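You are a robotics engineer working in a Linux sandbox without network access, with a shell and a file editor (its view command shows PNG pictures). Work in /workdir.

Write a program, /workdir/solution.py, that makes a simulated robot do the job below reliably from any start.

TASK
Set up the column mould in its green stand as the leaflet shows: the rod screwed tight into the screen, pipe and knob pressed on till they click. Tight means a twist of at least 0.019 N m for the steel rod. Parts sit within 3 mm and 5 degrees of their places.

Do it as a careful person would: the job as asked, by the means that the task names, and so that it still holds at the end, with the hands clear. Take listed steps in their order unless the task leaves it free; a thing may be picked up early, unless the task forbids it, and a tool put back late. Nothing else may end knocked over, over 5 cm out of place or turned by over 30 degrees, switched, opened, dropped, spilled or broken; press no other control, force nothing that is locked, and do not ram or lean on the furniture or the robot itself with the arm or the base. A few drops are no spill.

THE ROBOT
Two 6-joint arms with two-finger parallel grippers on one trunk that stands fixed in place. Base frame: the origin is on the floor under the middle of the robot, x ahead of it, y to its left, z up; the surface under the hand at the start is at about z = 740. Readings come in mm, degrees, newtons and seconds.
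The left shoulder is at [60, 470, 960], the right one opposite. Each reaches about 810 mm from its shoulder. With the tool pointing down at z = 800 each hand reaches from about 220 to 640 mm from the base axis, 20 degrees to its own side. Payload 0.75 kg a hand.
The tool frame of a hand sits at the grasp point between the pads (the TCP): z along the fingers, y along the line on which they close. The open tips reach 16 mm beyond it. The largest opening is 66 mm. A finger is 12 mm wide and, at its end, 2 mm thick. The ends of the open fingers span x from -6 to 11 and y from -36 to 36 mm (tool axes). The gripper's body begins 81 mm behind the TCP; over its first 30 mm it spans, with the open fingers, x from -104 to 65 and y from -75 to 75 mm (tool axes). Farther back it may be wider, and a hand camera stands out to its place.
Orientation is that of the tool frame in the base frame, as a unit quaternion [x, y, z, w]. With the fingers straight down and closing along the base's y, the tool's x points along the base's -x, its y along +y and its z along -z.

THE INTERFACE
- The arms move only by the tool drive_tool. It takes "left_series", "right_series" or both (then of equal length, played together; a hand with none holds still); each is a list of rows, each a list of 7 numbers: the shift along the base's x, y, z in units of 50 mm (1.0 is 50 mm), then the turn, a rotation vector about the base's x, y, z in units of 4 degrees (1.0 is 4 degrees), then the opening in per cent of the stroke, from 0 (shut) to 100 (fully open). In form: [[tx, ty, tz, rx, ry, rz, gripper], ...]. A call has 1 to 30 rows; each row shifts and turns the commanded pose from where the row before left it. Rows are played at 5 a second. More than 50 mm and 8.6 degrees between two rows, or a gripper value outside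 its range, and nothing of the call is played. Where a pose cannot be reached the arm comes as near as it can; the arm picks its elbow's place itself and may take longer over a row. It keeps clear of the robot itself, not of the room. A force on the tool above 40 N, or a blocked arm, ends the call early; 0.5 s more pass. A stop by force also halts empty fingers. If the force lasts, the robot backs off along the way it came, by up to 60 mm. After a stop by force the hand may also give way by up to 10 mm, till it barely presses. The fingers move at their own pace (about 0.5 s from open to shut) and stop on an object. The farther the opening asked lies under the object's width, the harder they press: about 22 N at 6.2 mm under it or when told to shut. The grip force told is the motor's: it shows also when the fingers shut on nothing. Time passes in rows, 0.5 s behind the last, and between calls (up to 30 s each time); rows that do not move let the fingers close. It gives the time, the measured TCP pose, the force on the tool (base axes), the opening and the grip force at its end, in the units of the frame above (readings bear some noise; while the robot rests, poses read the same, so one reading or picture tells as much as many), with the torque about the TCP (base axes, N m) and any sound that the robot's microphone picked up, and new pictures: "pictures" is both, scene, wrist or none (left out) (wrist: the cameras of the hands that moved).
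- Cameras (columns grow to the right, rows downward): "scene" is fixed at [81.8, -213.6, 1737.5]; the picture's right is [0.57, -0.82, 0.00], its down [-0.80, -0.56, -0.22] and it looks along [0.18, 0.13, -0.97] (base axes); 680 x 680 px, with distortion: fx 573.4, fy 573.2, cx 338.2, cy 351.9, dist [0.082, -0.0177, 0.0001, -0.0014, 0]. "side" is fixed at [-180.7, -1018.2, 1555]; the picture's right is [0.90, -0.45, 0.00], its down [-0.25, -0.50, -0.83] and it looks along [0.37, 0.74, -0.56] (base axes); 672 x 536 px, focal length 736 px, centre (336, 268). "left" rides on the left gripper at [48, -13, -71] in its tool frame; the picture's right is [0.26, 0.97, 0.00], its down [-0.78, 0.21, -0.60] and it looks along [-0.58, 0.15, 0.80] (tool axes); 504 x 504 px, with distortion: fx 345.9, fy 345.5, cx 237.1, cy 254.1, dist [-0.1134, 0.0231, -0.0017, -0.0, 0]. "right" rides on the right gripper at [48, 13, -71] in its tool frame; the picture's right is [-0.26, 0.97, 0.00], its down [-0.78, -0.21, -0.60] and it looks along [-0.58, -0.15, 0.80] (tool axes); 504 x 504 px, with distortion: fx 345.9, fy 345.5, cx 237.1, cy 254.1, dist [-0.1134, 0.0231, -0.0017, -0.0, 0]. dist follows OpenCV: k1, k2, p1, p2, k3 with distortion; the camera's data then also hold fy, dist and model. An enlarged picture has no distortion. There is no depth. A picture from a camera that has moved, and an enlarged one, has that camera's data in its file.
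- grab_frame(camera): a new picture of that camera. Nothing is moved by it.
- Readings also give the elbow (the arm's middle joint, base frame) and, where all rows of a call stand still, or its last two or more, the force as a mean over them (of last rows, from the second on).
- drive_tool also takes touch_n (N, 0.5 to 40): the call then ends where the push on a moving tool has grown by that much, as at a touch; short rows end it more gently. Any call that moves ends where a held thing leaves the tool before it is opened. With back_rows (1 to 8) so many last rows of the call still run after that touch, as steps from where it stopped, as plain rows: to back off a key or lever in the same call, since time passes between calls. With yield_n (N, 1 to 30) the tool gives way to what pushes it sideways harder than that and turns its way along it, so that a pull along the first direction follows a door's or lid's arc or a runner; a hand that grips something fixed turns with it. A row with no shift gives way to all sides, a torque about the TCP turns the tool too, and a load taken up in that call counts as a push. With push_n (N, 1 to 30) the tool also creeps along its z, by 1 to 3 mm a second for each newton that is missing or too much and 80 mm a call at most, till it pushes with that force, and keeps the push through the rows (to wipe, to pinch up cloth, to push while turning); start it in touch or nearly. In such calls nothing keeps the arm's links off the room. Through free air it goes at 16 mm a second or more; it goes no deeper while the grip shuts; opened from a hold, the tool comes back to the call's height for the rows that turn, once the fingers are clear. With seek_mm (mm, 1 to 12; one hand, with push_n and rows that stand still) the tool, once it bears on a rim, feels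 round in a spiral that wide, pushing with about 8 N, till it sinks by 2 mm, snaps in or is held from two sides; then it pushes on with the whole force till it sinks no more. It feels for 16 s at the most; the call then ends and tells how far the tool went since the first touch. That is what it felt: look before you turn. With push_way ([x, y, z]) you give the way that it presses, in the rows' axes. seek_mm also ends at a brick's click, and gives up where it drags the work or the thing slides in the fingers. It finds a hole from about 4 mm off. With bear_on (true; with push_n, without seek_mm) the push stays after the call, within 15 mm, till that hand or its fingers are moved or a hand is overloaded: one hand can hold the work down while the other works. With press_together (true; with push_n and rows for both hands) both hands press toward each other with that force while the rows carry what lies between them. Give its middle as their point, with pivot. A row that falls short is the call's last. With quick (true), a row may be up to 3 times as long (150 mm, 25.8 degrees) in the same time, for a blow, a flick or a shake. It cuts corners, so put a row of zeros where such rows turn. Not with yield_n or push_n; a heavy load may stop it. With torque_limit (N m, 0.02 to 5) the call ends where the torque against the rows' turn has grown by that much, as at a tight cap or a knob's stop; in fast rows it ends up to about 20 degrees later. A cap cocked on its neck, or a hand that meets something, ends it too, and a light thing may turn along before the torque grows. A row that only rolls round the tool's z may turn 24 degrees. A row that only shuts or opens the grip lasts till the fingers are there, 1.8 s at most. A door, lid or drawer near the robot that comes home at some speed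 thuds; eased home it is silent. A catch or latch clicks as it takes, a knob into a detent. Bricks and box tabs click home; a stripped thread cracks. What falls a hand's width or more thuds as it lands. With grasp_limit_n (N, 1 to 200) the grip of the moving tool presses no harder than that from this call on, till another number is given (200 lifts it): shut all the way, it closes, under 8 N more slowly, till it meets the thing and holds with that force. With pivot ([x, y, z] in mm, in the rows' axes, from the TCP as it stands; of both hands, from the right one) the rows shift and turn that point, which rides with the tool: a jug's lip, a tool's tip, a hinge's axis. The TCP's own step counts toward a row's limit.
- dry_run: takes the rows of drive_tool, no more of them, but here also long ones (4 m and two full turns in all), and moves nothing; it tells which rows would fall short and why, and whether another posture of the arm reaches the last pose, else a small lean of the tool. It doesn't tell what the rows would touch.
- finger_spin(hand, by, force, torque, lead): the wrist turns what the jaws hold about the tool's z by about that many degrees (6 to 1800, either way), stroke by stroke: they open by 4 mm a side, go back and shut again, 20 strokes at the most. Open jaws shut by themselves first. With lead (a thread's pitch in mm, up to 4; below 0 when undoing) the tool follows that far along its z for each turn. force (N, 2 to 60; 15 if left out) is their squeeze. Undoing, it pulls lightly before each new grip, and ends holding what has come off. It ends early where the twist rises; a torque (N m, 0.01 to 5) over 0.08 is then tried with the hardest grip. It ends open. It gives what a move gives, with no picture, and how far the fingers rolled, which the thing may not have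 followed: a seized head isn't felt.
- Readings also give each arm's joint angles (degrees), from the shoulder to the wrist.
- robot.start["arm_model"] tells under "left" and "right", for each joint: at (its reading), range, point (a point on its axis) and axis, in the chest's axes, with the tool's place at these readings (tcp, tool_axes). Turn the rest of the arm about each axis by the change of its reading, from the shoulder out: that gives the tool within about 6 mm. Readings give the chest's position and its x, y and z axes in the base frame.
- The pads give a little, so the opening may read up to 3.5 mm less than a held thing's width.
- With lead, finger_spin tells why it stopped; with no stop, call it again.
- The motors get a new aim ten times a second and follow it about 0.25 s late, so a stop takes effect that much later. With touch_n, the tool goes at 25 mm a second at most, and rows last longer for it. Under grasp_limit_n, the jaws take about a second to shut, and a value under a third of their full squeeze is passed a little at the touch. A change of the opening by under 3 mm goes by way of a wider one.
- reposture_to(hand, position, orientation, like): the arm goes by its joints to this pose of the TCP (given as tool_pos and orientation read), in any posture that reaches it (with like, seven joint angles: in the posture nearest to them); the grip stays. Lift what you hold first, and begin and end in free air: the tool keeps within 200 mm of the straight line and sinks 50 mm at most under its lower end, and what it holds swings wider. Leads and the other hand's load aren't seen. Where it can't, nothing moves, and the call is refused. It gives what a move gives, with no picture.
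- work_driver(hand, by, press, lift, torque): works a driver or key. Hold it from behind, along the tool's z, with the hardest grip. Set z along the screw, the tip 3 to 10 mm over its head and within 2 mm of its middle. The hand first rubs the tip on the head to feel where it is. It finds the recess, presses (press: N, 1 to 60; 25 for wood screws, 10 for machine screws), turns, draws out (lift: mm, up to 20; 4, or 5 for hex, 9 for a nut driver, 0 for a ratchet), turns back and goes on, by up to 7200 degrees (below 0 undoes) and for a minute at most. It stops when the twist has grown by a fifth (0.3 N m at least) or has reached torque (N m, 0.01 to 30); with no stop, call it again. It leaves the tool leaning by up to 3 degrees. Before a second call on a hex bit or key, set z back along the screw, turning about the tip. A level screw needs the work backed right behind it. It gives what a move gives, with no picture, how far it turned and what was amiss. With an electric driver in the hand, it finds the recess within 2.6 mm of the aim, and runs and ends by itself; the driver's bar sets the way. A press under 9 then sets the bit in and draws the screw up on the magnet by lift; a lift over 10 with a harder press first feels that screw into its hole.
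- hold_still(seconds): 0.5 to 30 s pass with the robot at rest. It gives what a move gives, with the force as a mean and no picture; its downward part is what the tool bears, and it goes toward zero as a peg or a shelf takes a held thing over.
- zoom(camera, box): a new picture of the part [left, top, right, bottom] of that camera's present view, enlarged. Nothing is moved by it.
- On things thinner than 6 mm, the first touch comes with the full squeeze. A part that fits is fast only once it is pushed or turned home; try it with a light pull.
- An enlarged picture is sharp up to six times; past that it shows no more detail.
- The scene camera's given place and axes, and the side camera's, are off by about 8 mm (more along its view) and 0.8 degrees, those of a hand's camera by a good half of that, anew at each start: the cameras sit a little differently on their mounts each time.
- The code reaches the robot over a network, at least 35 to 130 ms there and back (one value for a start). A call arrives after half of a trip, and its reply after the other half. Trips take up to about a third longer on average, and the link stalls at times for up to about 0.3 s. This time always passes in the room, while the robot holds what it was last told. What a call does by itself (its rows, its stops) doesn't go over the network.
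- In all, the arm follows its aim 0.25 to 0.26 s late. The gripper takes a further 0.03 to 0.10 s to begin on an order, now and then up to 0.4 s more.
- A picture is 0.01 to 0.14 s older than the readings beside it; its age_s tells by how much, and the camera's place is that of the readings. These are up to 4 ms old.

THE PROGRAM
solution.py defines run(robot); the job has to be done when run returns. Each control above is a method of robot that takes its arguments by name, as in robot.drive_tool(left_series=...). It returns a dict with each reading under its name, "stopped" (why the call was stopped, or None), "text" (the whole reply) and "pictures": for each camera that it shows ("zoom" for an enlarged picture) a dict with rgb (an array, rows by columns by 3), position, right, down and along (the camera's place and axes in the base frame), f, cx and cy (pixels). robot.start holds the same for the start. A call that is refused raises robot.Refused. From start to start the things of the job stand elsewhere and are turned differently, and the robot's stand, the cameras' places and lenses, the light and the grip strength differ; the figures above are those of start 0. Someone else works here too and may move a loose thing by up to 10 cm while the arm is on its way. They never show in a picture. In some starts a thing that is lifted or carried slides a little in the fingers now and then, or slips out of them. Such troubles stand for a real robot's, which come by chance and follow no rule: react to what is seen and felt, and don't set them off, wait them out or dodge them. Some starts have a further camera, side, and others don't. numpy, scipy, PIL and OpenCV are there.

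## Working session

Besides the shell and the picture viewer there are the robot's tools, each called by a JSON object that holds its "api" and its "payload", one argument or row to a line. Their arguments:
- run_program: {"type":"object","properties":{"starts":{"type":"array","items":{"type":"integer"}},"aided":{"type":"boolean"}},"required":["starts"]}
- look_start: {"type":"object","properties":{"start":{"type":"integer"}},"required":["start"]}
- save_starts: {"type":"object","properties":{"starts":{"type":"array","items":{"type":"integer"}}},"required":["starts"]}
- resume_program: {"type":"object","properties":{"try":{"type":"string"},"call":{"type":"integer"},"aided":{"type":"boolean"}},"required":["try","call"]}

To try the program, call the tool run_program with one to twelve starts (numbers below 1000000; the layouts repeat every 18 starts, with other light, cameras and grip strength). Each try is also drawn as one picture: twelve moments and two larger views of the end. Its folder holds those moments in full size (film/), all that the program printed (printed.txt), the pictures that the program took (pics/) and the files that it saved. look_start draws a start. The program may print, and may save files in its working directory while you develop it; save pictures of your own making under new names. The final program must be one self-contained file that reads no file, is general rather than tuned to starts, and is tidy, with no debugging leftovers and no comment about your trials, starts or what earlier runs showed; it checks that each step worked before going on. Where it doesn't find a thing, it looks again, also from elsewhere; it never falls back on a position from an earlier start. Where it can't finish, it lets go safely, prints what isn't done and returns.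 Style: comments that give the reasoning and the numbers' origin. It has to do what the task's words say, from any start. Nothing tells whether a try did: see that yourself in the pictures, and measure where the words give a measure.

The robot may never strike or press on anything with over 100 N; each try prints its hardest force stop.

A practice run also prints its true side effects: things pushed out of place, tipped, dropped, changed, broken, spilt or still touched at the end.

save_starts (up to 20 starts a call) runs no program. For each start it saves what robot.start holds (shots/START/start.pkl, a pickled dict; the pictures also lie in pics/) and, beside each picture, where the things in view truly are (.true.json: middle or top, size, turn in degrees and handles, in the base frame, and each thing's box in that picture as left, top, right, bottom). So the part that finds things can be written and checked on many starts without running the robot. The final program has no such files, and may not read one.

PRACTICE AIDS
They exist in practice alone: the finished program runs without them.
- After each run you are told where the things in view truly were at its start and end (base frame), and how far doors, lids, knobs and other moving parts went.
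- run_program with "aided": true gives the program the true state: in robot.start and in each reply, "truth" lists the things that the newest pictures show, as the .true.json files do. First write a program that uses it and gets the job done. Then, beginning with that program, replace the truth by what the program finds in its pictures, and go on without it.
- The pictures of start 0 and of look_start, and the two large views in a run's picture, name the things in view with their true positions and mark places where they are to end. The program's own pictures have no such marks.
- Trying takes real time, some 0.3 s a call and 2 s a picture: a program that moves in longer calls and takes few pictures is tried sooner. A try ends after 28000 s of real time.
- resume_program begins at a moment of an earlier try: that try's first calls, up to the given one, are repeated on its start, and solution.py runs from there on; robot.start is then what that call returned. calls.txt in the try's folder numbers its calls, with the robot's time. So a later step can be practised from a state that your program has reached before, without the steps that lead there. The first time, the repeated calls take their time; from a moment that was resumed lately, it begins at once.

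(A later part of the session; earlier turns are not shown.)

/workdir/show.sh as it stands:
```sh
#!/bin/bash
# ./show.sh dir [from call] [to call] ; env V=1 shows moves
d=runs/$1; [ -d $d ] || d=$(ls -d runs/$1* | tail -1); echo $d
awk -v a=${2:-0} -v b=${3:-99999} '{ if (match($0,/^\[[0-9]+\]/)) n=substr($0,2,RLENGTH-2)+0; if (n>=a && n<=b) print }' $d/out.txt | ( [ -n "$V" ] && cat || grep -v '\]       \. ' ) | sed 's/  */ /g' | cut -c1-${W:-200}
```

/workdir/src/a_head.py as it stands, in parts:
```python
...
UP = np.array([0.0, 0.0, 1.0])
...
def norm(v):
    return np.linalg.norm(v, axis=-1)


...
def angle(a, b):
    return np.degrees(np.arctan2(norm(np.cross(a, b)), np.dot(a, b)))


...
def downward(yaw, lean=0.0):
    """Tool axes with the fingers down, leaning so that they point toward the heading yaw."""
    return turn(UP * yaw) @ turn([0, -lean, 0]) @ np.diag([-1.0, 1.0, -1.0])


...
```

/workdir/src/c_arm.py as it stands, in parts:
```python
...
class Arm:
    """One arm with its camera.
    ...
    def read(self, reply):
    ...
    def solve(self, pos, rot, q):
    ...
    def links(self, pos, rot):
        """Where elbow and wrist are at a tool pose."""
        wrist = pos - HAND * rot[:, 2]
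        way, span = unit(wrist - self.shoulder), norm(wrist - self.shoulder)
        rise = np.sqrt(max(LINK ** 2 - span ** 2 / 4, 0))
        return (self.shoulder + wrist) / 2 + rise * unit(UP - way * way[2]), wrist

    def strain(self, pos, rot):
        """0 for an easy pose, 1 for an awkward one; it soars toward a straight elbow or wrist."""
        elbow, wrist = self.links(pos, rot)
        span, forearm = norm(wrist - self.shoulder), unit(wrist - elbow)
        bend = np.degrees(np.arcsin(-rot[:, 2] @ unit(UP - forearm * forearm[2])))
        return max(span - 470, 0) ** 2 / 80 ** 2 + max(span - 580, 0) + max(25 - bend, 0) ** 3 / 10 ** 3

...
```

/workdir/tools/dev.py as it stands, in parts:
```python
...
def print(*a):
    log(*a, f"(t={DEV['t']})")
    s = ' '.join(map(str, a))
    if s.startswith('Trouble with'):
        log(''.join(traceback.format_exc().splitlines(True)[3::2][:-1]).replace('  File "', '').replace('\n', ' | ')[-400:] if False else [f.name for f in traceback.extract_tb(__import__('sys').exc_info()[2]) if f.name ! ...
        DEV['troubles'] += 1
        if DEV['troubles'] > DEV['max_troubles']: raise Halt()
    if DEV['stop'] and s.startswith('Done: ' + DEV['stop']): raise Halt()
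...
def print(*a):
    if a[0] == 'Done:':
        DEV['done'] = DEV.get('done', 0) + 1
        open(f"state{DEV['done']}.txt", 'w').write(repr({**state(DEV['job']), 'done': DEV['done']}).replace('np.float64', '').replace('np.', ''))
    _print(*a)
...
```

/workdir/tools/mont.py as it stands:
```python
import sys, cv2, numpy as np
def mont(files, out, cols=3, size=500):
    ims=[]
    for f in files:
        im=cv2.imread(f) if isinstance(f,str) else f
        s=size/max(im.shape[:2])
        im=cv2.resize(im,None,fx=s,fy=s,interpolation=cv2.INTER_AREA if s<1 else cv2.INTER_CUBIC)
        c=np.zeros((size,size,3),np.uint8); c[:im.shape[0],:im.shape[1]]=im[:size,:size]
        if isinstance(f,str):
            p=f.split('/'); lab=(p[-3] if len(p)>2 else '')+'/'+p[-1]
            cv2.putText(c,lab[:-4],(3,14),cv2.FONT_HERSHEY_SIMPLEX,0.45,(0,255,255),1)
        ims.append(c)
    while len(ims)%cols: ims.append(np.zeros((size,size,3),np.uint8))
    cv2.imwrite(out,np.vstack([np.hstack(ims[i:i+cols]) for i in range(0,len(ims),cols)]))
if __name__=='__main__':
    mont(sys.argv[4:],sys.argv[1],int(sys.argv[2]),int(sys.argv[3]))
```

```bash
cd /workdir; V=1 W=165 ./show.sh 039_start1 243 313 | sed 's/ F \[[^]]*\]//; s/ y[-0-9.]*;/;/g' 
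```

```text
runs/039_start1
[243] . n rod miss [0.2 0.5] h 155.0 push -0.1 w 24.1 | rod [402.0, -166.0] z756.0 t0 y-64.0
[243] feed rod to 155: 155.0 n 9 miss [0.2 0.5] push -0.1 | rod [402.0, -166.0] z756.0 t0 y-64.0
[244] grip right 0 -> 6.9
[245] . move right [ 401.1 -161.6 965.4] err [-0.3 -1.2 -4.2] 0.9
[246] fit rod [ 402.8 -159.3 800.3] tilt [-0.4 -0.8] q 0.98 n 176 moved [0.5 2.1 0.7] | rod [401.0, -167.0] z802.0 t0 y-63.0
[246] load rod pinch [-0.7 0.3 0.3] h 153.8 axis [-21.7 -0.1] w 6.9
[246] viewpoint [-26.7 -42.3 0. ] yaw -0 doubt 2.33
[247] . move right [ 401. -161.7 1002.8] err [-0.1 -0.1 -2.6] 0.1
[248] . move right [311.9 -68.6 999.7] err [-1.4 -0.2 -5.7] 0.8
[249] . move right [313.7 -66.1 972. ] err [ 0.4 2.3 -1.1] 0.5
[250] fit rod [310.9 -70.8 806.8] tilt [1.2 1.8] q 1.00 n 103 moved [-2.9 -3.5 -0.1] | rod [314.0, -75.0] z809.0 t2 y-46.0
[250] load rod pinch [-0.7 0.3 0.3] h 154.0 axis [-23.4 -0.4] w 6.9
[250] fit mould to screen [331.6 -20.2 740.4] tilt [-1.2 -1. ] q 0.95 n 58 moved [-9. 5.7 0.4] | stand [333.0, -29.0] z740.0 t0 y169.0
[251] fit mould to screen [332.8 -18.9 738.8] tilt [-0.3 -0.9] q 0.78 n 68 moved [ 1.2 1.3 -1.6] | stand [333.0, -29.0] z740.0 t0 y169.0
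[251] skew right [ 0.7 2.6 -0. ]
[252] . move right [329.6 -24.9 964.6] err [-1. -1.7 -6.7] 0.6
[253] . move right [331.3 -21.7 960.5] err [0.7 1.5 1.2] 0.4
[254] . n rod miss [1.4 2. ] h 56.7 push -1.9 w 6.9 | rod [334.0, -27.0] z797.0 t2 y-46.0
[255] . n rod miss [1. 1.8] h 56.4 push -2.4 w 6.9 | rod [334.0, -27.0] z797.0 t2 y-46.0
[256] . n rod miss [-0.7 -0.7] h 52.1 push -2.7 w 6.9 | rod [333.0, -29.0] z792.0 t1 y-46.0
[257] . n rod miss [-1.2 -1.5] h 46.9 push -2.1 w 6.9 | rod [332.0, -30.0] z788.0 t2 y-46.0
[257] feed rod to 48: 46.9 n 4 miss [-1.2 -1.5] push -2.1 | rod [332.0, -30.0] z788.0 t2 y-46.0
[258] fit rod [330.5 -23.9 784.5] tilt [-0.1 0.1] q 0.99 n 176 moved [ 0.3 0.1 -0.4] | rod [332.0, -30.0] z788.0 t2 y-46.0
[258] load rod pinch [-0. 0.4 0. ] h 154.4 axis [-23.5 -0.3] w 6.9
[258] fit mould to screen [330.9 -23. 738.1] tilt [-0.2 -0.1] q 0.89 n 36 moved [-0.5 -0.4 0.2] | stand [333.0, -29.0] z740.0 t0 y169.0
[259] fit screen [330.8 -23. 756.1] tilt [-0.2 -0.1] q 0.00 n 13 moved [0. 0. 0.] | screen [331.0, -30.0] z758.0 t0 y-149.0
[259] takes rod True off [-0.3 -0.9] h 46.4<inf tilt 0.2
[260] . n rod miss [0.7 0.2] h 43.0 push -0.6 w 6.9 | rod [333.0, -29.0] z784.0 t2 y-46.0
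[261] . n rod miss [ 0.6 -0.4] h 40.2 push -1.2 w 6.9 | rod [333.0, -30.0] z781.0 t2 y-46.0
[262] . n rod miss [0.9 0.6] h 38.5 push 0.5 w 6.9 | rod [333.0, -30.0] z780.0 t2 y-46.0
[263] . n rod miss [2.6 3.5] h 38.1 push 2.1 w 6.9 | rod [334.0, -29.0] z779.0 t2 y-46.0
[264] . n rod miss [1.6 1.7] h 38.0 push -1.1 w 6.9 | rod [334.0, -29.0] z779.0 t2 y-46.0
[265] . n rod miss [1.3 1.1] h 38.1 push -4.5 w 6.9 | rod [333.0, -30.0] z779.0 t2 y-46.0
[266] . b rod miss [0.7 0.4] h 37.4 push 5.0 w 6.9 | rod [333.0, -30.0] z779.0 t2 y-46.0
[267] . n rod miss [0.7 1.4] h 37.3 push 7.0 w 6.9 | rod [333.0, -30.0] z779.0 t3 y-46.0
[267] feed rod to 34: 37.3 n 8 miss [0.7 1.4] push 7.0 | rod [333.0, -30.0] z779.0 t3 y-46.0
[268] fit rod [332.1 -22. 775.7] tilt [-0.8 -0.7] q 0.99 n 173 moved [ 0.6 -0.3 0.3] | rod [333.0, -30.0] z779.0 t3 y-46.0
[268] load rod pinch [-0.2 0.4 0.1] h 154.1 axis [-23.4 -0.1] w 6.9
[271] screw twist 0.143 miss [ 4. -7.5] z 941.1 push 4.5 | rod [331.0, -27.0] z780.0 t2; screen [333.0, -30.0] z757.0 t2; cup [334.0, -29.0] z754.0 t
[272] . move right [328.4 -18.8 957.7] err [-0.9 1.2 0.6] 0.9
[273] fit rod [330.2 -22.9 794.3] tilt [-0.5 1. ] q 0.99 n 174 moved [-1.9 4.7 1.7] | rod [329.0, -25.0] z796.0 t1 y-154.0
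[273] load rod pinch [-0.7 0.3 0.3] h 152.3 axis [-25. -0.3] w 6.8
[274] fit cup [333.4 -22.9 753.1] tilt [-0.2 -0.1] q 1.00 n 20 moved [2.5 0.1 0.9] | cup [333.0, -29.0] z754.0 t0 y-94.0
[274] fit screen [330.4 -23.3 768.3] tilt [-0.5 1. ] q 0.00 n 0 moved [0. 0. 0.] | screen [330.0, -27.0] z774.0 t1 y-154.0
[274] Trouble with the rod in the screen: the screen is not seen where it should be (t=353.7)
[274] ['run', 'start_rod', 'measure']
[275] . move left [ 320.4 471.4 1044.1] err [-0.5 1.1 3. ] 0.9
[276] grip left 33 -> 33.2
[277] . move right [328.9 -18.2 982.5] err [ 0.5 0.6 -0.9] 0.2
[277] viewpoint [-46.1 -49. -0.3] yaw 30 doubt 1.94
[278] . move right [316.7 -34.5 980.4] err [2.5 1.9 1.7] 1.2
[279] . move right [284.3 -74.4 971.3] err [-0.6 -1.6 0.1] 2.0
[280] . move right [284.8 -71.4 972.1] err [-0.1 1.4 0.9] 0.3
[281] fit rod [285.3 -73.6 808.6] tilt [-0. 1.3] q 1.00 n 103 moved [ 0.1 -3.3 0. ] | rod [287.0, -76.0] z813.0 t0 y-7.0
[281] load rod pinch [-0.6 0.3 0.3] h 152.3 axis [-26.4 -0.3] w 6.8
[281] fit mould to screen [329.8 -26.2 736.9] tilt [-0.5 -1. ] q 0.98 n 57 moved [-1.6 -3.6 -3.1] | stand [333.0, -29.0] z740.0 t0 y169.0
[282] fit mould to screen [330.4 -25.3 735.7] tilt [-0.3 -1. ] q 0.90 n 72 moved [ 0.6 0.9 -1.2] | stand [333.0, -29.0] z740.0 t0 y169.0
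[282] skew right [-0.2 2.8 -0. ]
[283] . move right [326.8 -32.1 959.8] err [-2.1 -1.2 -6.4] 0.9
[284] . move right [331.1 -29.6 956.2] err [2.2 1.3 2. ] 0.4
[285] . n rod miss [0.9 0.5] h 56.5 push -3.0 w 6.8 | rod [333.0, -34.0] z796.0 t0 y-10.0
[286] . n rod miss [-0.3 0.2] h 51.6 push -1.6 w 6.8 | rod [331.0, -34.0] z791.0 t1 y-10.0
[287] . n rod miss [-0.3 0. ] h 48.8 push -1.0 w 6.8 | rod [331.0, -34.0] z788.0 t1 y-10.0
[288] . n rod miss [-0.1 0.1] h 47.4 push -2.2 w 6.8 | rod [331.0, -35.0] z787.0 t1 y-10.0
[288] feed rod to 48: 47.4 n 4 miss [-0.1 0.1] push -2.2 | rod [331.0, -35.0] z787.0 t1 y-10.0
[289] fit rod [329.3 -34.5 782.3] tilt [-0.4 2. ] q 0.99 n 170 moved [ 0.1 -5.2 0.2] | rod [331.0, -35.0] z787.0 t1 y-10.0
[289] load rod pinch [-0.6 0.3 0.3] h 152.2 axis [-28.3 -0.2] w 6.8
[289] fit mould to screen [329.2 -30.1 736.1] tilt [-0. -0.] q 1.00 n 29 moved [-0.1 -0.7 1.4] | stand [333.0, -29.0] z740.0 t0 y169.0
[290] fit screen [329.2 -30.1 754.1] tilt [-0. -0.] q 0.00 n 0 moved [0. 0. 0.] | screen [333.0, -34.0] z765.0 t1 y-27.0
[290] takes rod False off [ 0.1 -4.4] h 46.2<inf tilt 2.1
[291] . move right [329. -33.6 957.6] err [ 0.1 -1.6 -8.8] 0.9
[292] . move right [330. -31.5 956.6] err [1.1 0.5 2.2] 0.3
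[293] . n rod miss [1.6 0.9] h 55.4 push -9.2 w 6.8 | rod [334.0, -33.0] z796.0 t3 y-10.0
[294] . n rod miss [-0.1 -0.2] h 50.9 push -8.0 w 6.8 | rod [332.0, -34.0] z792.0 t3 y-10.0
[295] . n rod miss [ 0.4 -0.1] h 48.2 push -7.2 w 6.8 | rod [332.0, -34.0] z789.0 t3 y-10.0
[295] feed rod to 48: 48.2 n 3 miss [ 0.4 -0.1] push -7.2 | rod [332.0, -34.0] z789.0 t3 y-10.0
[296] fit rod [329.7 -30.1 784.1] tilt [-0.4 -0.3] q 1.00 n 164 moved [ 0.1 0. -0.2] | rod [332.0, -34.0] z789.0 t3 y-10.0
[296] load rod pinch [-0.3 0.3 0.2] h 152.4 axis [-28.4 -0.1] w 6.8
[296] fit mould to screen [328.7 -30.8 736.5] tilt [-0. 0.] q 1.00 n 26 moved [-0.5 -0.6 0.3] | stand [333.0, -29.0] z740.0 t0 y169.0
[297] fit screen [328.7 -30.7 754.5] tilt [-0. 0.] q 0.00 n 0 moved [0. 0. 0.] | screen [334.0, -29.0] z766.0 t3 y-27.0
[297] takes rod True off [1. 0.6] h 47.6<inf tilt 0.5
[298] . n rod miss [ 0.3 -0.2] h 45.4 push -7.7 w 6.8 | rod [331.0, -35.0] z787.0 t3 y-10.0
[299] . n rod miss [-0.2 -0.7] h 41.8 push -5.9 w 6.8 | rod [331.0, -35.0] z783.0 t3 y-10.0
[300] . n rod miss [-1. 0.4] h 39.4 push -4.7 w 6.8 | rod [330.0, -34.0] z781.0 t3 y-10.0
[301] . n rod miss [-0.6 4. ] h 38.4 push -1.7 w 6.8 | rod [330.0, -33.0] z780.0 t3 y-11.0
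[302] . n rod miss [-0. 2.8] h 38.3 push -4.7 w 6.8 | rod [331.0, -34.0] z780.0 t3 y-11.0
[303] . n rod miss [-0.3 0.5] h 38.5 push -6.7 w 6.8 | rod [331.0, -35.0] z780.0 t4 y-11.0
[304] . n rod miss [0.7 0.8] h 38.5 push -2.1 w 6.8 | rod [331.0, -36.0] z780.0 t4 y-11.0
[305] . b rod miss [1.2 2.3] h 38.5 push 0.6 w 6.8 | rod [331.0, -36.0] z780.0 t4 y-12.0
[306] . b rod miss [1.1 1.7] h 38.4 push 3.6 w 6.8 | rod [331.0, -36.0] z780.0 t4 y-12.0
[306] feed rod to 34: 38.4 n 9 miss [1.1 1.7] push 3.6 | rod [331.0, -36.0] z780.0 t4 y-12.0
[307] fit rod [328.3 -31.2 775. ] tilt [-0.2 -1.1] q 0.99 n 169 moved [-1.4 -2.2 0.2] | rod [331.0, -36.0] z780.0 t4 y-12.0
[307] load rod pinch [-0.3 0.3 0.2] h 152.2 axis [-29.3 -0.7] w 6.8
[310] screw twist 0.090 miss [ 9.6 -4. ] z 940.9 push 5.5 | rod [330.0, -35.0] z779.0 t2; screen [334.0, -34.0] z757.0 t2; cup [333.0, -30.0] z754.0 t
[311] . move right [321.9 -25.2 955. ] err [-3.1 1.8 -1.9] 0.7
[312] fit rod [329.4 -28.1 793.7] tilt [-2. 0.5] q 0.99 n 170 moved [-4.4 4.3 1.4] | rod [326.0, -33.0] z793.0 t2 y-132.0
[312] load rod pinch [-0.7 0.3 0.4] h 150.5 axis [-31.3 -1.3] w 6.9
[313] fit cup [328.7 -30.8 750.5] tilt [-0. 0.] q 0.00 n 0 moved [0. 0. 0.] | cup [332.0, -29.0] z754.0 t2 y-93.0
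[313] Trouble with the rod in the screen: the cup is not seen where it should be (t=396.0)
[313] ['run', 'start_rod', 'measure']
```

```bash
cd /workdir; cat pics.sh tools/ov.py tools/fitbench.py; ./pics.sh 039_start1 3 500 274 313 352
```

```text
#!/bin/bash
# ./pics.sh dir cols size calls...
d=runs/$1; [ -d $d ] || d=$(ls -d runs/$1* | tail -1); c=$2; s=$3; shift 3
python3 tools/mont.py tmp/a.png $c $s $(for n in "$@"; do ls $d/v$(printf %04d $n)*.jpg; done)
# python3 tools/ov.py run call[:fit index] ... -> enlarged overlays
import sys
exec(open('/workdir/tools/off.py').read())
d=sorted(glob.glob('/workdir/runs/'+sys.argv[1]+'*'))[-1]; ims=[]
for a in sys.argv[2:]:
    c,*i=a.split(':'); v=loadv(f'{d}/v{int(c.rstrip("b")):04d}{"b" if c.endswith("b") else ""}.pkl')
    f=v.fits[int(i[0])] if i else max(v.fits,key=lambda f:f[5]); b=f[4]
    if __import__('os').environ.get('REFIT'): b,q=fit(v,f[0],f[1],*f[2],**f[3]); f=(*f[:5],q)
    box=around(v,b,1.15); k=600/(box[2]-box[0])
    im = cv2.resize((255 * (v.rgb[..., ::-1] / 255) ** 0.7).astype(np.uint8), None, fx=k, fy=k, interpolation=cv2.INTER_CUBIC)
    p, t, o = visible_edges(v, b, f[1]); px, nr = v.normals(p, t); off, st = v.edges_along(px, nr, 2)
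    for q, g, ol in zip(px, (st / (1 + (off / .8) ** 2)).max(1) > 0.15, o):
        cv2.circle(im, tuple(np.rint(((q + .5) * k - .5) * 16).astype(int)), 20 if ol else 10, (255, 255, 0) if g else (255, 0, 255), -1, cv2.LINE_AA, 4)
    im=cv2.warpAffine(im,np.float32([[1,0,-box[0]*k],[0,1,-box[1]*k]]),(600,600)); cv2.putText(im,f'{a} {b.name} {f[5]:.2f}',(5,18),0,0.6,(0,255,255),1); ims.append(im)
n=min(3,len(ims)) if len(ims)!=4 else 2
while len(ims)%n: ims.append(ims[0]*0)
cv2.imwrite('/workdir/tmp/a.png',np.vstack([np.hstack(ims[i:i+n]) for i in range(0,len(ims),n)]))
import sys,time
exec(open('tools/off.py').read())
rng=np.random.default_rng(1); t0=time.time(); N=bad=0
for pat in sys.argv[1:]:
  for f in sorted(glob.glob(f'runs/{pat}*/v*.pkl')):
    v=loadv(f); done=set()
    for g,o,a,k,b,s in v.fits:
        if g.name in done: continue
        done.add(g.name)
        res=[fit(v,g,o,*a,**k)]
        sl=k.get('slack',4); h=k.get('height',sl); ti=k.get('tilt',3); r=res[0][0]
        for i in range(3):
            ax=turn(np.r_[rng.uniform(-1,1,2)*ti,0])@r.axis; m=HEIGHT[g.name]*0.85
            res.append(fit(v,Body(g.name,r.at(m)-m*ax+rng.uniform(-.7,.7,3)*[sl,sl,h],ax),o,*a,**k))
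        best=max(res,key=lambda x:x[1])[0]
        false=fit(v,best.moved(level(rng.uniform(0,360))*(sl*1.5+25)),o,*a,**k)[1]
        e=np.array([max(norm(x.at(hh)-best.at(hh)) for hh in (0,HEIGHT[g.name])) for x,_ in res]); N+=4; bad+=(e>0.7).sum()
        if e.max()>0.3 or min(x[1] for x in res)<0.8 or false>0.5: print(f[5:8],f[-8:-4],g.name,f'old {s:.2f} new',[round(float(x[1]),2) for x in res],'err',e.round(1),np.array([norm(best.offset(x.at(HEIGHT[g.name]*.85))[0]) for x,_ in res]).round(1),f'false {false:.2f}')
print(N,bad,(time.time()-t0)/N*0.8)
```

View /workdir/tmp/a.png

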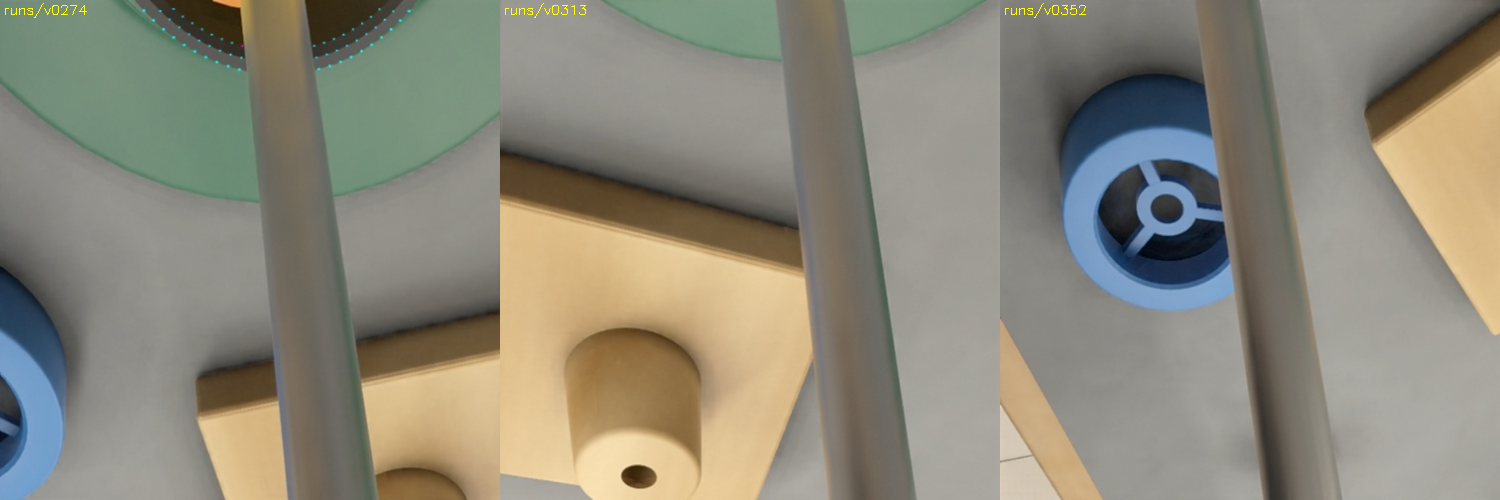

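```bash
cd /workdir; V=1 W=185 ./show.sh 039_start2 22 84 | sed 's/ F \[[^]]*\]//; s/ y[-0-9.]*;/;/g' | grep -v 'n stand\|skew'; grep -h 'plan rod' runs/039*/out.txt | cut -c1-120
```

```text
runs/039_start2
[22] survey stand bias [0. 0.] {'holder': [-1, 6], 'stand': [-3, 6], 'cup': [-4, 5], 'screen': [-3, 11], 'pipe': [-3, 2], 'guide': [-2, 7], 'collar': [-2, 6], 'knob': [-1, 10], 'rod': [
[22] Done: finding the stand (t=35.6)
[23] survey stand bias [ 7.7 -16.4] {'holder': [7, -10], 'stand': [5, -11], 'cup': [3, -12], 'screen': [5, -5], 'pipe': [5, -14], 'guide': [6, -9], 'collar': [6, -10], 'knob': [7, -6], 
[24] . move right [ 316.5 -364. 988.8] err [1.3 1.2 0.2] 0.3
[25] . move right [ 355.6 -234.2 905.5] err [-5.6 -2.1 -6.9] 1.3
[26] . move right [ 475.4 -133. 830.1] err [-4. 0.1 -6.2] 1.1
[27] . move right [ 480. -131.7 833.5] err [ 0.6 1.4 -2.8] 0.4
[28] fit mould to stand [526.7 -94.5 741.1] tilt [-0.2 -0. ] q 0.78 n 180 moved [2.1 2.3 1.1] | stand [520.0, -86.0] z740.0 t0 y2.0
[28] fit mould to stand [526.7 -94.5 741.1] tilt [-0.2 -0. ] q 0.77 n 180 moved [2.1 0.3 1.1] | stand [520.0, -86.0] z740.0 t0 y2.0
[29] fit mould to stand [525.4 -95. 739.2] tilt [-0. 0.1] q 0.80 n 197 moved [-1.4 -0.5 -1.9] | stand [520.0, -86.0] z740.0 t0 y2.0
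[30] . move right [503.9 -72.4 802.1] err [ 1.1 -2.4 -2.4] 0.2
[31] fit stand [521.4 -91.8 740.4] tilt [-0.4 -0.1] q 0.89 n 127 moved [-3.9 3.1 1.1] | stand [520.0, -86.0] z740.0 t0 y2.0
[32] . move right [500.3 -64.9 794.4] err [1.7 2.1 3.9] 0.4
[36] feed stand to 22.5: 22.6 n 4 miss [-1.3 -0.6] push 0.2 | stand [520.0, -86.0] z740.0 t0 y2.0
[37] . n miss [519.8 -92.6] h 773.6 push -0.0 w 23.5 | 
[38] . n miss [520.5 -91.9] h 773.6 push -0.6 w 23.5 | 
[39] grip right 0 -> 7.6
[40] . move right [408.8 -14.4 773.4] err [13.8 -7.5 -0.2] 1.1
[41] . move right [408.8 -14.5 773.3] err [ 0. -0.1 -0.1] 0.3
[42] grip right 25 -> 25.0
[43] . move right [400.7 -12.7 800.3] err [-2.4 -2. -8. ] 0.8
[44] . move right [373.4 -65.1 839.4] err [ 0.9 2.7 -0.9] 0.5
[45] . move right [371.6 -67.4 835.1] err [-0.9 0.4 -1.2] 0.4
[46] fit mould to stand [434.6 -43.3 739.5] tilt [0.2 0.4] q 0.83 n 181 moved [ 17. -11.9 -0.5] | stand [430.0, -33.0] z740.0 t0 y1.0
[47] fit mould to stand [434.7 -43. 739.7] tilt [0.2 0.4] q 0.82 n 199 moved [0.1 0.4 0.1] | stand [430.0, -33.0] z740.0 t0 y1.0
[47] Done: bringing the stand within reach (t=78.7)
[48] . move right [ 358.2 -187.4 897.5] err [ 1.8 -1.6 2.2] 1.0
[49] . move right [ 340.6 -329.7 969.6] err [ 2.4 -1.7 2. ] 0.2
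[50] . move right [ 319.3 -470. 1038.2] err [-0.7 0.1 -1.7] 0.8
[51] . move right [ 318.9 -471.2 1040.9] err [-1.1 -1.1 1. ] 0.1
[52] survey cup bias [ 7.7 -16.4] {'holder': [7, -10], 'stand': [6, -9], 'cup': [3, -12], 'screen': [5, -5], 'pipe': [5, -14], 'guide': [6, -9], 'collar': [6, -10], 'knob': [7, -6], 'ro
[52] plan cup [651.4 21.4]->[435.9 -41.9] left cost 156.5 lean 50 yaw -45
[52] plan cup [651.4 21.4]->[651.4 21.4] left cost 306.9 lean 50 yaw -45
[53] . move left [ 350.6 433.4 1013.6] err [-0.5 -0.3 -2.8] 0.4
[54] . move left [440.6 323.1 938.5] err [-6.8 -0.6 -8.1] 1.6
[55] . move left [538.9 212.9 869.7] err [-4.8 -0.8 -7.1] 1.4
[56] . move left [631.2 106.3 798.8] err [-0.1 -0.8 -8.3] 1.2
[57] !! drive_tool stopped=None ['left hand out of reach, approached as far as the arm can: row 1 (row 1: joint 2 at its end (1 is at the shoulder); short by 8.0 mm and 1.0 degrees)']
[57] . move left [633.9 104.1 804. ] err [-6.1 0.4 -3.1] 0.4
[58] fit cup [648.2 32.3 741.7] tilt [0.7 0. ] q 0.92 n 130 moved [0.8 0.9 1.7] | cup [648.0, 33.0] z740.0 t0 y3.0
[59] fit cup [648. 33. 742.1] tilt [0.6 0.5] q 0.82 n 185 moved [-0.2 0.7 0.4] | cup [648.0, 33.0] z740.0 t0 y3.0
[60] !! drive_tool stopped=None ['left hand out of reach, approached as far as the arm can: row 1 (row 1: joint 2 at its end (1 is at the shoulder); short by 8.0 mm and 0.0 degrees)']
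[60] . move left [632.5 98.8 803.6] err [-15.3 58.8 -3.4] 0.8
[61] fit cup [648.8 33.6 741. ] tilt [-0. -0.] q 0.81 n 184 moved [ 0.2 0. -0.6] | cup [648.0, 33.0] z740.0 t0 y3.0
[62] . move left [605.1 68.2 765.4] err [-42.8 28.2 -26. ] 3.6
[63] . n miss [626.1 56. ] h 774.8 push -0.4 w 65.9 | 
[64] !! drive_tool stopped=None ['left hand out of reach, approached as far as the arm can: row 1 (row 1: joint 2 at its end (1 is at the shoulder); short by 4.0 mm and 0.0 degrees)']
[64] . n miss [626.2 56. ] h 774.4 push -1.1 w 65.9 | 
[65] . n miss [627.6 55.7] h 766.2 push -2.5 w 65.9 | 
[66] grip left 0 -> 0.1
[66] Trouble with the cup in the stand: the fingers missed the cup (t=113.0)
[66] ['run', '<lambda>', 'put_in', 'lay_in', 'bring', 'fetch', 'pick', 'grasp', 'pinch']
[67] . move left [625.2 62.8 763.2] err [-0.1 -0.1 -0.1] 0.2
[68] grip left 9 -> 10.4
[69] . move left [627.3 61.9 804.8] err [ 3. -0.1 -4.1] 0.8
[70] . move right [ 320.7 -471.3 1045.3] err [ 1.8 -0.1 4.4] 0.9
[71] grip right 66 -> 65.9
[72] . move left [618.9 95.4 888.3] err [22.3 -7.3 3.5] 1.6
[73] . move left [536. 220.7 916.1] err [31.6 -4.4 17.3] 6.3
[74] . move left [447.6 382.1 992. ] err [35.4 34.6 22.6] 12.9
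[75] . move left [ 326.9 504.3 1047.8] err [ 6.9 34.4 7.9] 7.9
[76] . move left [ 314.5 474.3 1039.9] err [-5.5 4.4 0. ] 2.1
[77] survey cup bias [ 7.7 -16.4] {'holder': [7, -11], 'stand': [6, -9], 'cup': [3, -12], 'screen': [5, -5], 'pipe': [6, -14], 'guide': [6, -9], 'collar': [6, -10], 'knob': [7, -6], 'ro
[77] plan cup [649.3 10.3]->[435.9 -41.9] left cost 146.4 lean 50 yaw -45
[77] plan cup [649.3 10.3]->[649.3 10.3] left cost 286.8 lean 50 yaw -45
[78] . move left [ 318.6 415.9 1010.3] err [-11.9 -6.2 -6.3] 1.3
[79] . move left [355.7 255.4 930. ] err [-37.9 -23.1 -16.7] 6.4
[80] . move left [465.1 148.9 851.1] err [-33.5 -21.6 -25.8] 8.0
[81] . move left [601.7 100.4 779.4] err [-24.1 2.3 -27.6] 9.4
[82] . move left [625. 96. 809.] err [-14.1 3.2 2. ] 1.1
[83] fit cup [647.1 21.8 740.6] tilt [ 0.2 -0.6] q 0.92 n 131 moved [-0.3 -6.6 0.6] | cup [646.0, 22.0] z740.0 t0 y8.0
[84] fit cup [646.8 22.4 740.8] tilt [ 0. -0.1] q 0.82 n 186 moved [-0.3 0.6 0.2] | cup [646.0, 22.0] z740.0 t0 y8.0
[226]   plan rod [ 409.9 -161.5]->[340.6 -25.9] right cost 0.6 lean 20 yaw -0
[226]   plan rod [ 409.9 -161.5]->[ 409.9 -161.5] right cost 0.1 lean 10 yaw -0
[211]   plan rod [ 453.1 -235.2]->[328.8 -10.4] right cost 0.7 lean 20 yaw 0
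[211]   plan rod [ 453.1 -235.2]->[ 453.1 -235.2] right cost 0.1 lean 5 yaw 0
[178]   plan rod [ 408.5 -167. ]->[289.8 -53.2] right cost 0.2 lean 10 yaw 0
[178]   plan rod [ 408.5 -167. ]->[ 408.5 -167. ] right cost 0.1 lean 5 yaw 0
[182]   plan rod [ 505.8 -259.6]->[436.2 -42.9] right cost 1.4 lean 20 yaw -0
[182]   plan rod [ 505.8 -259.6]->[ 505.8 -259.6] right cost 0.3 lean 15 yaw -0
```

```bash
cd /workdir; W=165 ./show.sh 039_start16 385 413;  W=165 ./show.sh 039_start11 62 67; python3 tools/mont.py tmp/a.png 3 500 runs/039_start16/v0395.jpg runs/039_start11/v0445.jpg runs/039_start11/v0067.jpg
```

```text
runs/039_start16
[387] feed pipe to 97: 96.4 n 7 miss [-0.3 0.1] push -0.6 | pipe [471.0, 111.0] z740.0 t0 y-31.0
[388] grip left 0 -> 50.4
[390] fit pipe [469.5 115.3 765.3] tilt [ 0.4 -0.8] q 1.00 n 226 moved [0.6 1.5 0.2] | pipe [468.0, 112.0] z760.0 t1 y-30.0
[390] load pipe pinch [-0.1 -0. 0.1] h 95.9 axis [-30.3 -0.9] w 50.4
[390] viewpoint [-73.4 55. 0.7] yaw -0 doubt 102.18
[395] fit pipe [214.8 -1.1 978.8] tilt [0.4 0.3] q 0.91 n 162 moved [-0. 0.1 0.1] | pipe [224.0, 3.0] z974.0 t2 y-53.0
[395] load pipe pinch [-0.3 -0. 0.1] h 95.8 axis [-30.3 -0.9] w 50.4
[395] fit mould to rod [290.7 -53.4 740. ] tilt [0. 0.] q 0.00 n 12 moved [0. 0. 0.] | stand [290.0, -56.0] z740.0 t0 y-79.0
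[395] Trouble with the pipe pressed home: the stand is not seen near its place (t=550.4)
[395] ['run', '<lambda>', 'press_on', 'lay_in', 'bring', 'carry_over', 'sight']
[397] grip right 36 -> 35.9
[397] viewpoint [-85.2 34.2 0.7] yaw 15 doubt 102.18
[400] fit pipe [203.8 -19.3 976.7] tilt [ 0.2 -0.3] q 0.87 n 163 moved [ 0.1 -0.3 -0.1] | pipe [214.0, -16.0] z975.0 t2 y-38.0
[400] load pipe pinch [-0.1 0. 0.1] h 95.9 axis [-30.2 -0.9] w 50.4
[400] fit mould to rod [290.7 -53.4 740. ] tilt [0. 0.] q 0.00 n 11 moved [0. 0. 0.] | stand [290.0, -56.0] z740.0 t0 y-79.0
[400] Trouble with the pipe pressed home: the stand is not seen near its place (t=556.3)
[400] ['run', '<lambda>', 'press_on', 'lay_in', 'bring', 'carry_over', 'sight']
[402] grip right 45 -> 45.3
[408] survey stand bias [-7.5 -6.5] {'holder': [-1, 2], 'stand': [1, 3], 'guide': [-1, 6], 'collar': [-1, -1], 'knob': [-4, 2]}
[408] viewpoint [-56.7 72.2 0.7] yaw -15 doubt 101.58
[413] fit pipe [234.6 18.1 977.5] tilt [-0.1 -0.2] q 0.98 n 161 moved [-0. 0.4 0.1] | pipe [241.0, 23.0] z971.0 t2 y-69.0
[413] load pipe pinch [-0.3 -0. 0.2] h 95.8 axis [-30.3 -0.9] w 50.4
[413] fit mould to rod [290.7 -53.4 740. ] tilt [0. 0.] q 0.00 n 10 moved [0. 0. 0.] | stand [290.0, -56.0] z740.0 t0 y-79.0
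[413] Trouble with the pipe pressed home: the stand is not seen near its place (t=577.1)
[413] ['run', '<lambda>', 'press_on', 'lay_in', 'bring', 'carry_over', 'sight']
runs/039_start11
[64] fit mould to stand [326.7 46.6 743.4] tilt [ 1.4 -0.6] q 0.82 n 181 moved [1.3 3.8 3.4] | stand [327.0, 44.0] z740.0 t0 y102.0
[65] fit mould to stand [326. 46. 742.8] tilt [ 1.5 -0.4] q 0.94 n 191 moved [-0.7 -0.6 -0.6] | stand [327.0, 44.0] z740.0 t0 y102.0
[65] skew right [-2.3 -1.7 -0. ]
[67] fit stand [329.7 43.2 741.6] tilt [ 0.4 -0.4] q 0.11 n 113 moved [ 1.1 -2.1 -1.6] | stand [392.0, 56.0] z740.0 t0 y101.0
[67] Trouble with bringing the stand within reach: the stand is not seen where it should be (t=89.3)
[67] ['run', 'draw_stand', 'grasp', 'measure']
```

View /workdir/tmp/a.png

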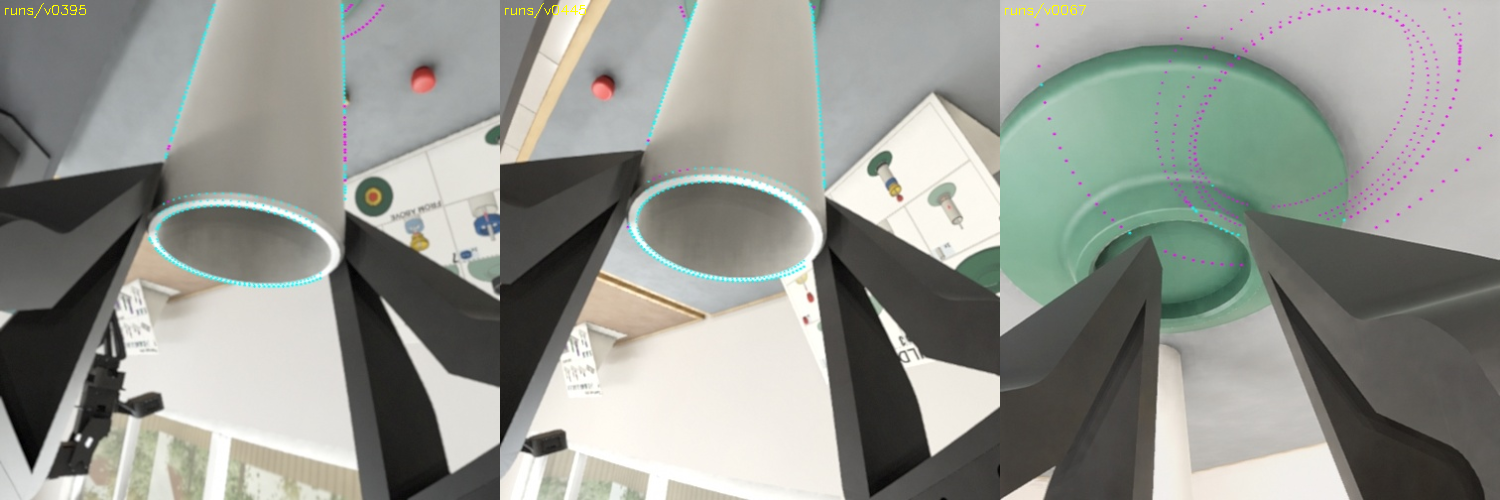

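```bash
cd /workdir; cat tools/off.py; cat > exp/v1.py <<'EOF'
exec(open('/workdir/tools/off.py').read())
class R: pass
r=R(); r.start=pickle.load(open('shots/2/start.pkl','rb'))
a=Arm(r,'right'); print(a.zero, a.pivots-a.shoulder, a.hinges, a.zero_pos-a.shoulder, a.shoulder)
for rr,z,L in [(450,1000,0),(600,770,30),(680,770,50),(720,770,50),(740,770,60),(760,770,65)]:
    p=a.shoulder+[rr,0,0]; p[2]=z; rot=downward(0,L); q=a.solve(p,rot,np.array([0,20,80,0,60,0.])); e,w=a.links(p,rot)
    print(rr,z,L,q,'elev',90-angle(e-a.shoulder,UP),'span',norm(w-a.shoulder),'strain',a.strain(p,rot))
for s in range(18):
    T={}
    for f in glob.glob(f'shots/{s}/pics/*.true.json'):
        j=json.load(open(f)); j=j if isinstance(j,list) else j.get('things',j)
        for t in j: T[t['name'].split()[-1]]=np.array(t['centre'][:2])
    print(s,{n:int(min(norm(p-[60,470]),norm(p-[60,-470]))) for n,p in T.items() if n!='leaflet'}, T['stand'], T['holder'])
EOF
sed -i '1a import json' exp/v1.py; python3 exp/v1.py
```

```text
import glob
exec(''.join(open(f).read() for f in sorted(glob.glob('/workdir/src/[a-z]_*.py'))))
import pickle
np.set_printoptions(precision=2, suppress=True, linewidth=200)
def loadv(f):
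    d = pickle.load(open(f, 'rb')); v = View.__new__(View)
    v.rgb = cv2.imdecode(d['png'], 1); v.blind = cv2.imdecode(d['blind'], 0)
    for n in ('pos', 'axes', 'f', 'centre', 'dist'): setattr(v, n, d[n])
    v.size = np.array(v.rgb.shape[1::-1]); v.smooth = cv2.GaussianBlur(v.rgb.astype(np.float32), (0, 0), 0.7)
    v.fits = [(Body(*g), [Body(*x) for x in o], a, k, Body(*b), s) for g, o, a, k, b, s in d['fits']]
    return v
def overlay(v, bodies, k=2, box=None, gamma=0.7, dots=True):
    im = cv2.resize((255 * (v.rgb[..., ::-1] / 255) ** gamma).astype(np.uint8), None, fx=k, fy=k, interpolation=cv2.INTER_CUBIC)
    for b in bodies:
        p, t, o = visible_edges(v, b, [x for x in bodies if x is not b])
        if not len(p): continue
        px, nr = v.normals(p, t); off, st = v.edges_along(px, nr, 2)
        for a, g, ol in zip(px, (st / (1 + (off / .8) ** 2)).max(1) > 0.15, o):
            cv2.circle(im, tuple(np.rint(((a + .5) * k - .5) * 16).astype(int)), 20 if ol else 12, (255, 255, 0) if g else (255, 0, 255), -1, cv2.LINE_AA, 4)
    if box is not None: im = im[max(0,int(box[1] * k)):int(box[3] * k), max(0,int(box[0] * k)):int(box[2] * k)]
    return im
def around(v, b, m=1.3):
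    px = np.clip(v.project(visible_edges(v, b, [])[0]), 0, v.size); c = (px.min(0) + px.max(0)) / 2; h = (px.max(0) - px.min(0)).max() / 2 * m
    return (*(c - h), *(c + h))
import sys; sys.path.insert(0, '/workdir/tools')
from mont import mont
[50.1   6.74 82.88  0.13 91.11 50.  ] [[  0.    0.  -48.1]
 [  0.    0.    0. ]
 [ 60.5  72.4 290.9]
 [188.8 225.8 292.2]
 [252.9 302.6 292.9]
 [251.9 301.7 188.2]] [[ 0.    0.    1.  ]
 [-0.77  0.64  0.  ]
 [-0.77  0.64  0.  ]
 [ 0.64  0.77  0.01]
 [-0.77  0.64  0.  ]
 [-0.01 -0.01 -1.  ]] [251.  300.9  93.2] [  60.  -470.1  959.9]
450 1000 0 [-0.01 18.4  76.57 -0.   85.06 -0.05] elev 60.766376170626486 span 510.04706645563607 strain 0.2505886768284581
600 770 30 [-0.   46.78 79.83  0.01 23.43 -0.06] elev 32.44410137629813 span 500.2786426867871 strain 0.14529234644086292
680 770 50 [-0.   56.87 68.94  0.03  4.23 -0.08] elev 22.293443042192393 span 530.3506148199024 strain 9.282034629864931
720 770 50 [-0.   65.45 50.63  0.01 13.96 -0.06] elev 13.643369912213245 span 570.1009240037633 strain 2.8956617392568877
740 770 60 [-0.   69.36 48.44  0.03  2.23 -0.08] elev 9.725398089926585 span 573.8802056873944 strain 13.461807401701948
760 770 65 [-0.   75.5  38.67 -0.04  0.86 -0.01] elev 3.5808772292927102 span 588.2536524145302 strain 24.64549427688904
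0 {'stand': 551, 'cup': 515, 'screen': 271, 'guide': 283, 'collar': 398, 'rod': 388, 'pipe': 496, 'knob': 347, 'holder': 388} [402. -37.] [ 398. -278.]
1 {'stand': 626, 'cup': 405, 'screen': 512, 'guide': 385, 'collar': 521, 'rod': 457, 'pipe': 512, 'knob': 302, 'holder': 457} [478.  -4.] [ 402. -166.]
2 {'stand': 599, 'cup': 732, 'screen': 506, 'guide': 458, 'collar': 487, 'rod': 491, 'pipe': 655, 'knob': 336, 'holder': 491} [520. -86.] [ 499. -249.]
3 {'stand': 589, 'cup': 465, 'screen': 504, 'guide': 368, 'collar': 378, 'rod': 565, 'pipe': 494, 'knob': 436, 'holder': 565} [419.   3.] [ 539. -170.]
4 {'stand': 640, 'cup': 435, 'screen': 337, 'guide': 539, 'collar': 593, 'rod': 598, 'pipe': 496, 'knob': 510, 'holder': 598} [535.  41.] [ 561. -142.]
5 {'stand': 600, 'cup': 472, 'screen': 390, 'guide': 387, 'collar': 401, 'rod': 477, 'pipe': 466, 'knob': 683, 'holder': 477} [457.  19.] [ 438. -178.]
6 {'stand': 676, 'cup': 457, 'screen': 362, 'guide': 370, 'collar': 564, 'rod': 558, 'pipe': 548, 'knob': 544, 'holder': 558} [594. -55.] [ 562. -225.]
7 {'stand': 558, 'cup': 409, 'screen': 317, 'guide': 383, 'collar': 620, 'rod': 516, 'pipe': 558, 'knob': 548, 'holder': 516} [427.  49.] [ 421. -100.]
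8 {'stand': 474, 'cup': 569, 'screen': 453, 'guide': 344, 'collar': 359, 'rod': 429, 'pipe': 524, 'knob': 356, 'holder': 429} [288. -54.] [ 404. -213.]
9 {'stand': 601, 'cup': 541, 'screen': 364, 'guide': 486, 'collar': 472, 'rod': 571, 'pipe': 400, 'knob': 431, 'holder': 571} [532. -97.] [ 596. -273.]
10 {'stand': 396, 'cup': 426, 'screen': 533, 'guide': 553, 'collar': 633, 'rod': 421, 'pipe': 372, 'knob': 328, 'holder': 421} [314. 166.] [ 447. -304.]
11 {'stand': 502, 'cup': 431, 'screen': 235, 'guide': 525, 'collar': 373, 'rod': 453, 'pipe': 538, 'knob': 326, 'holder': 453} [327.  44.] [ 452. -242.]
12 {'stand': 605, 'cup': 484, 'screen': 523, 'guide': 371, 'collar': 621, 'rod': 508, 'pipe': 446, 'knob': 418, 'holder': 508} [500. -54.] [ 489. -197.]
13 {'stand': 540, 'cup': 477, 'screen': 631, 'guide': 394, 'collar': 357, 'rod': 506, 'pipe': 511, 'knob': 406, 'holder': 506} [425. -71.] [ 518. -253.]
14 {'stand': 604, 'cup': 387, 'screen': 268, 'guide': 378, 'collar': 332, 'rod': 471, 'pipe': 488, 'knob': 293, 'holder': 471} [497. -52.] [ 472. -240.]
15 {'stand': 538, 'cup': 461, 'screen': 389, 'guide': 315, 'collar': 462, 'rod': 470, 'pipe': 246, 'knob': 590, 'holder': 470} [364. -25.] [ 418. -165.]
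16 {'stand': 537, 'cup': 413, 'screen': 480, 'guide': 359, 'collar': 371, 'rod': 461, 'pipe': 545, 'knob': 605, 'holder': 461} [359. -23.] [ 410. -169.]
17 {'stand': 462, 'cup': 541, 'screen': 402, 'guide': 473, 'collar': 611, 'rod': 533, 'pipe': 388, 'knob': 423, 'holder': 533} [315.  84.] [ 537. -230.]
```

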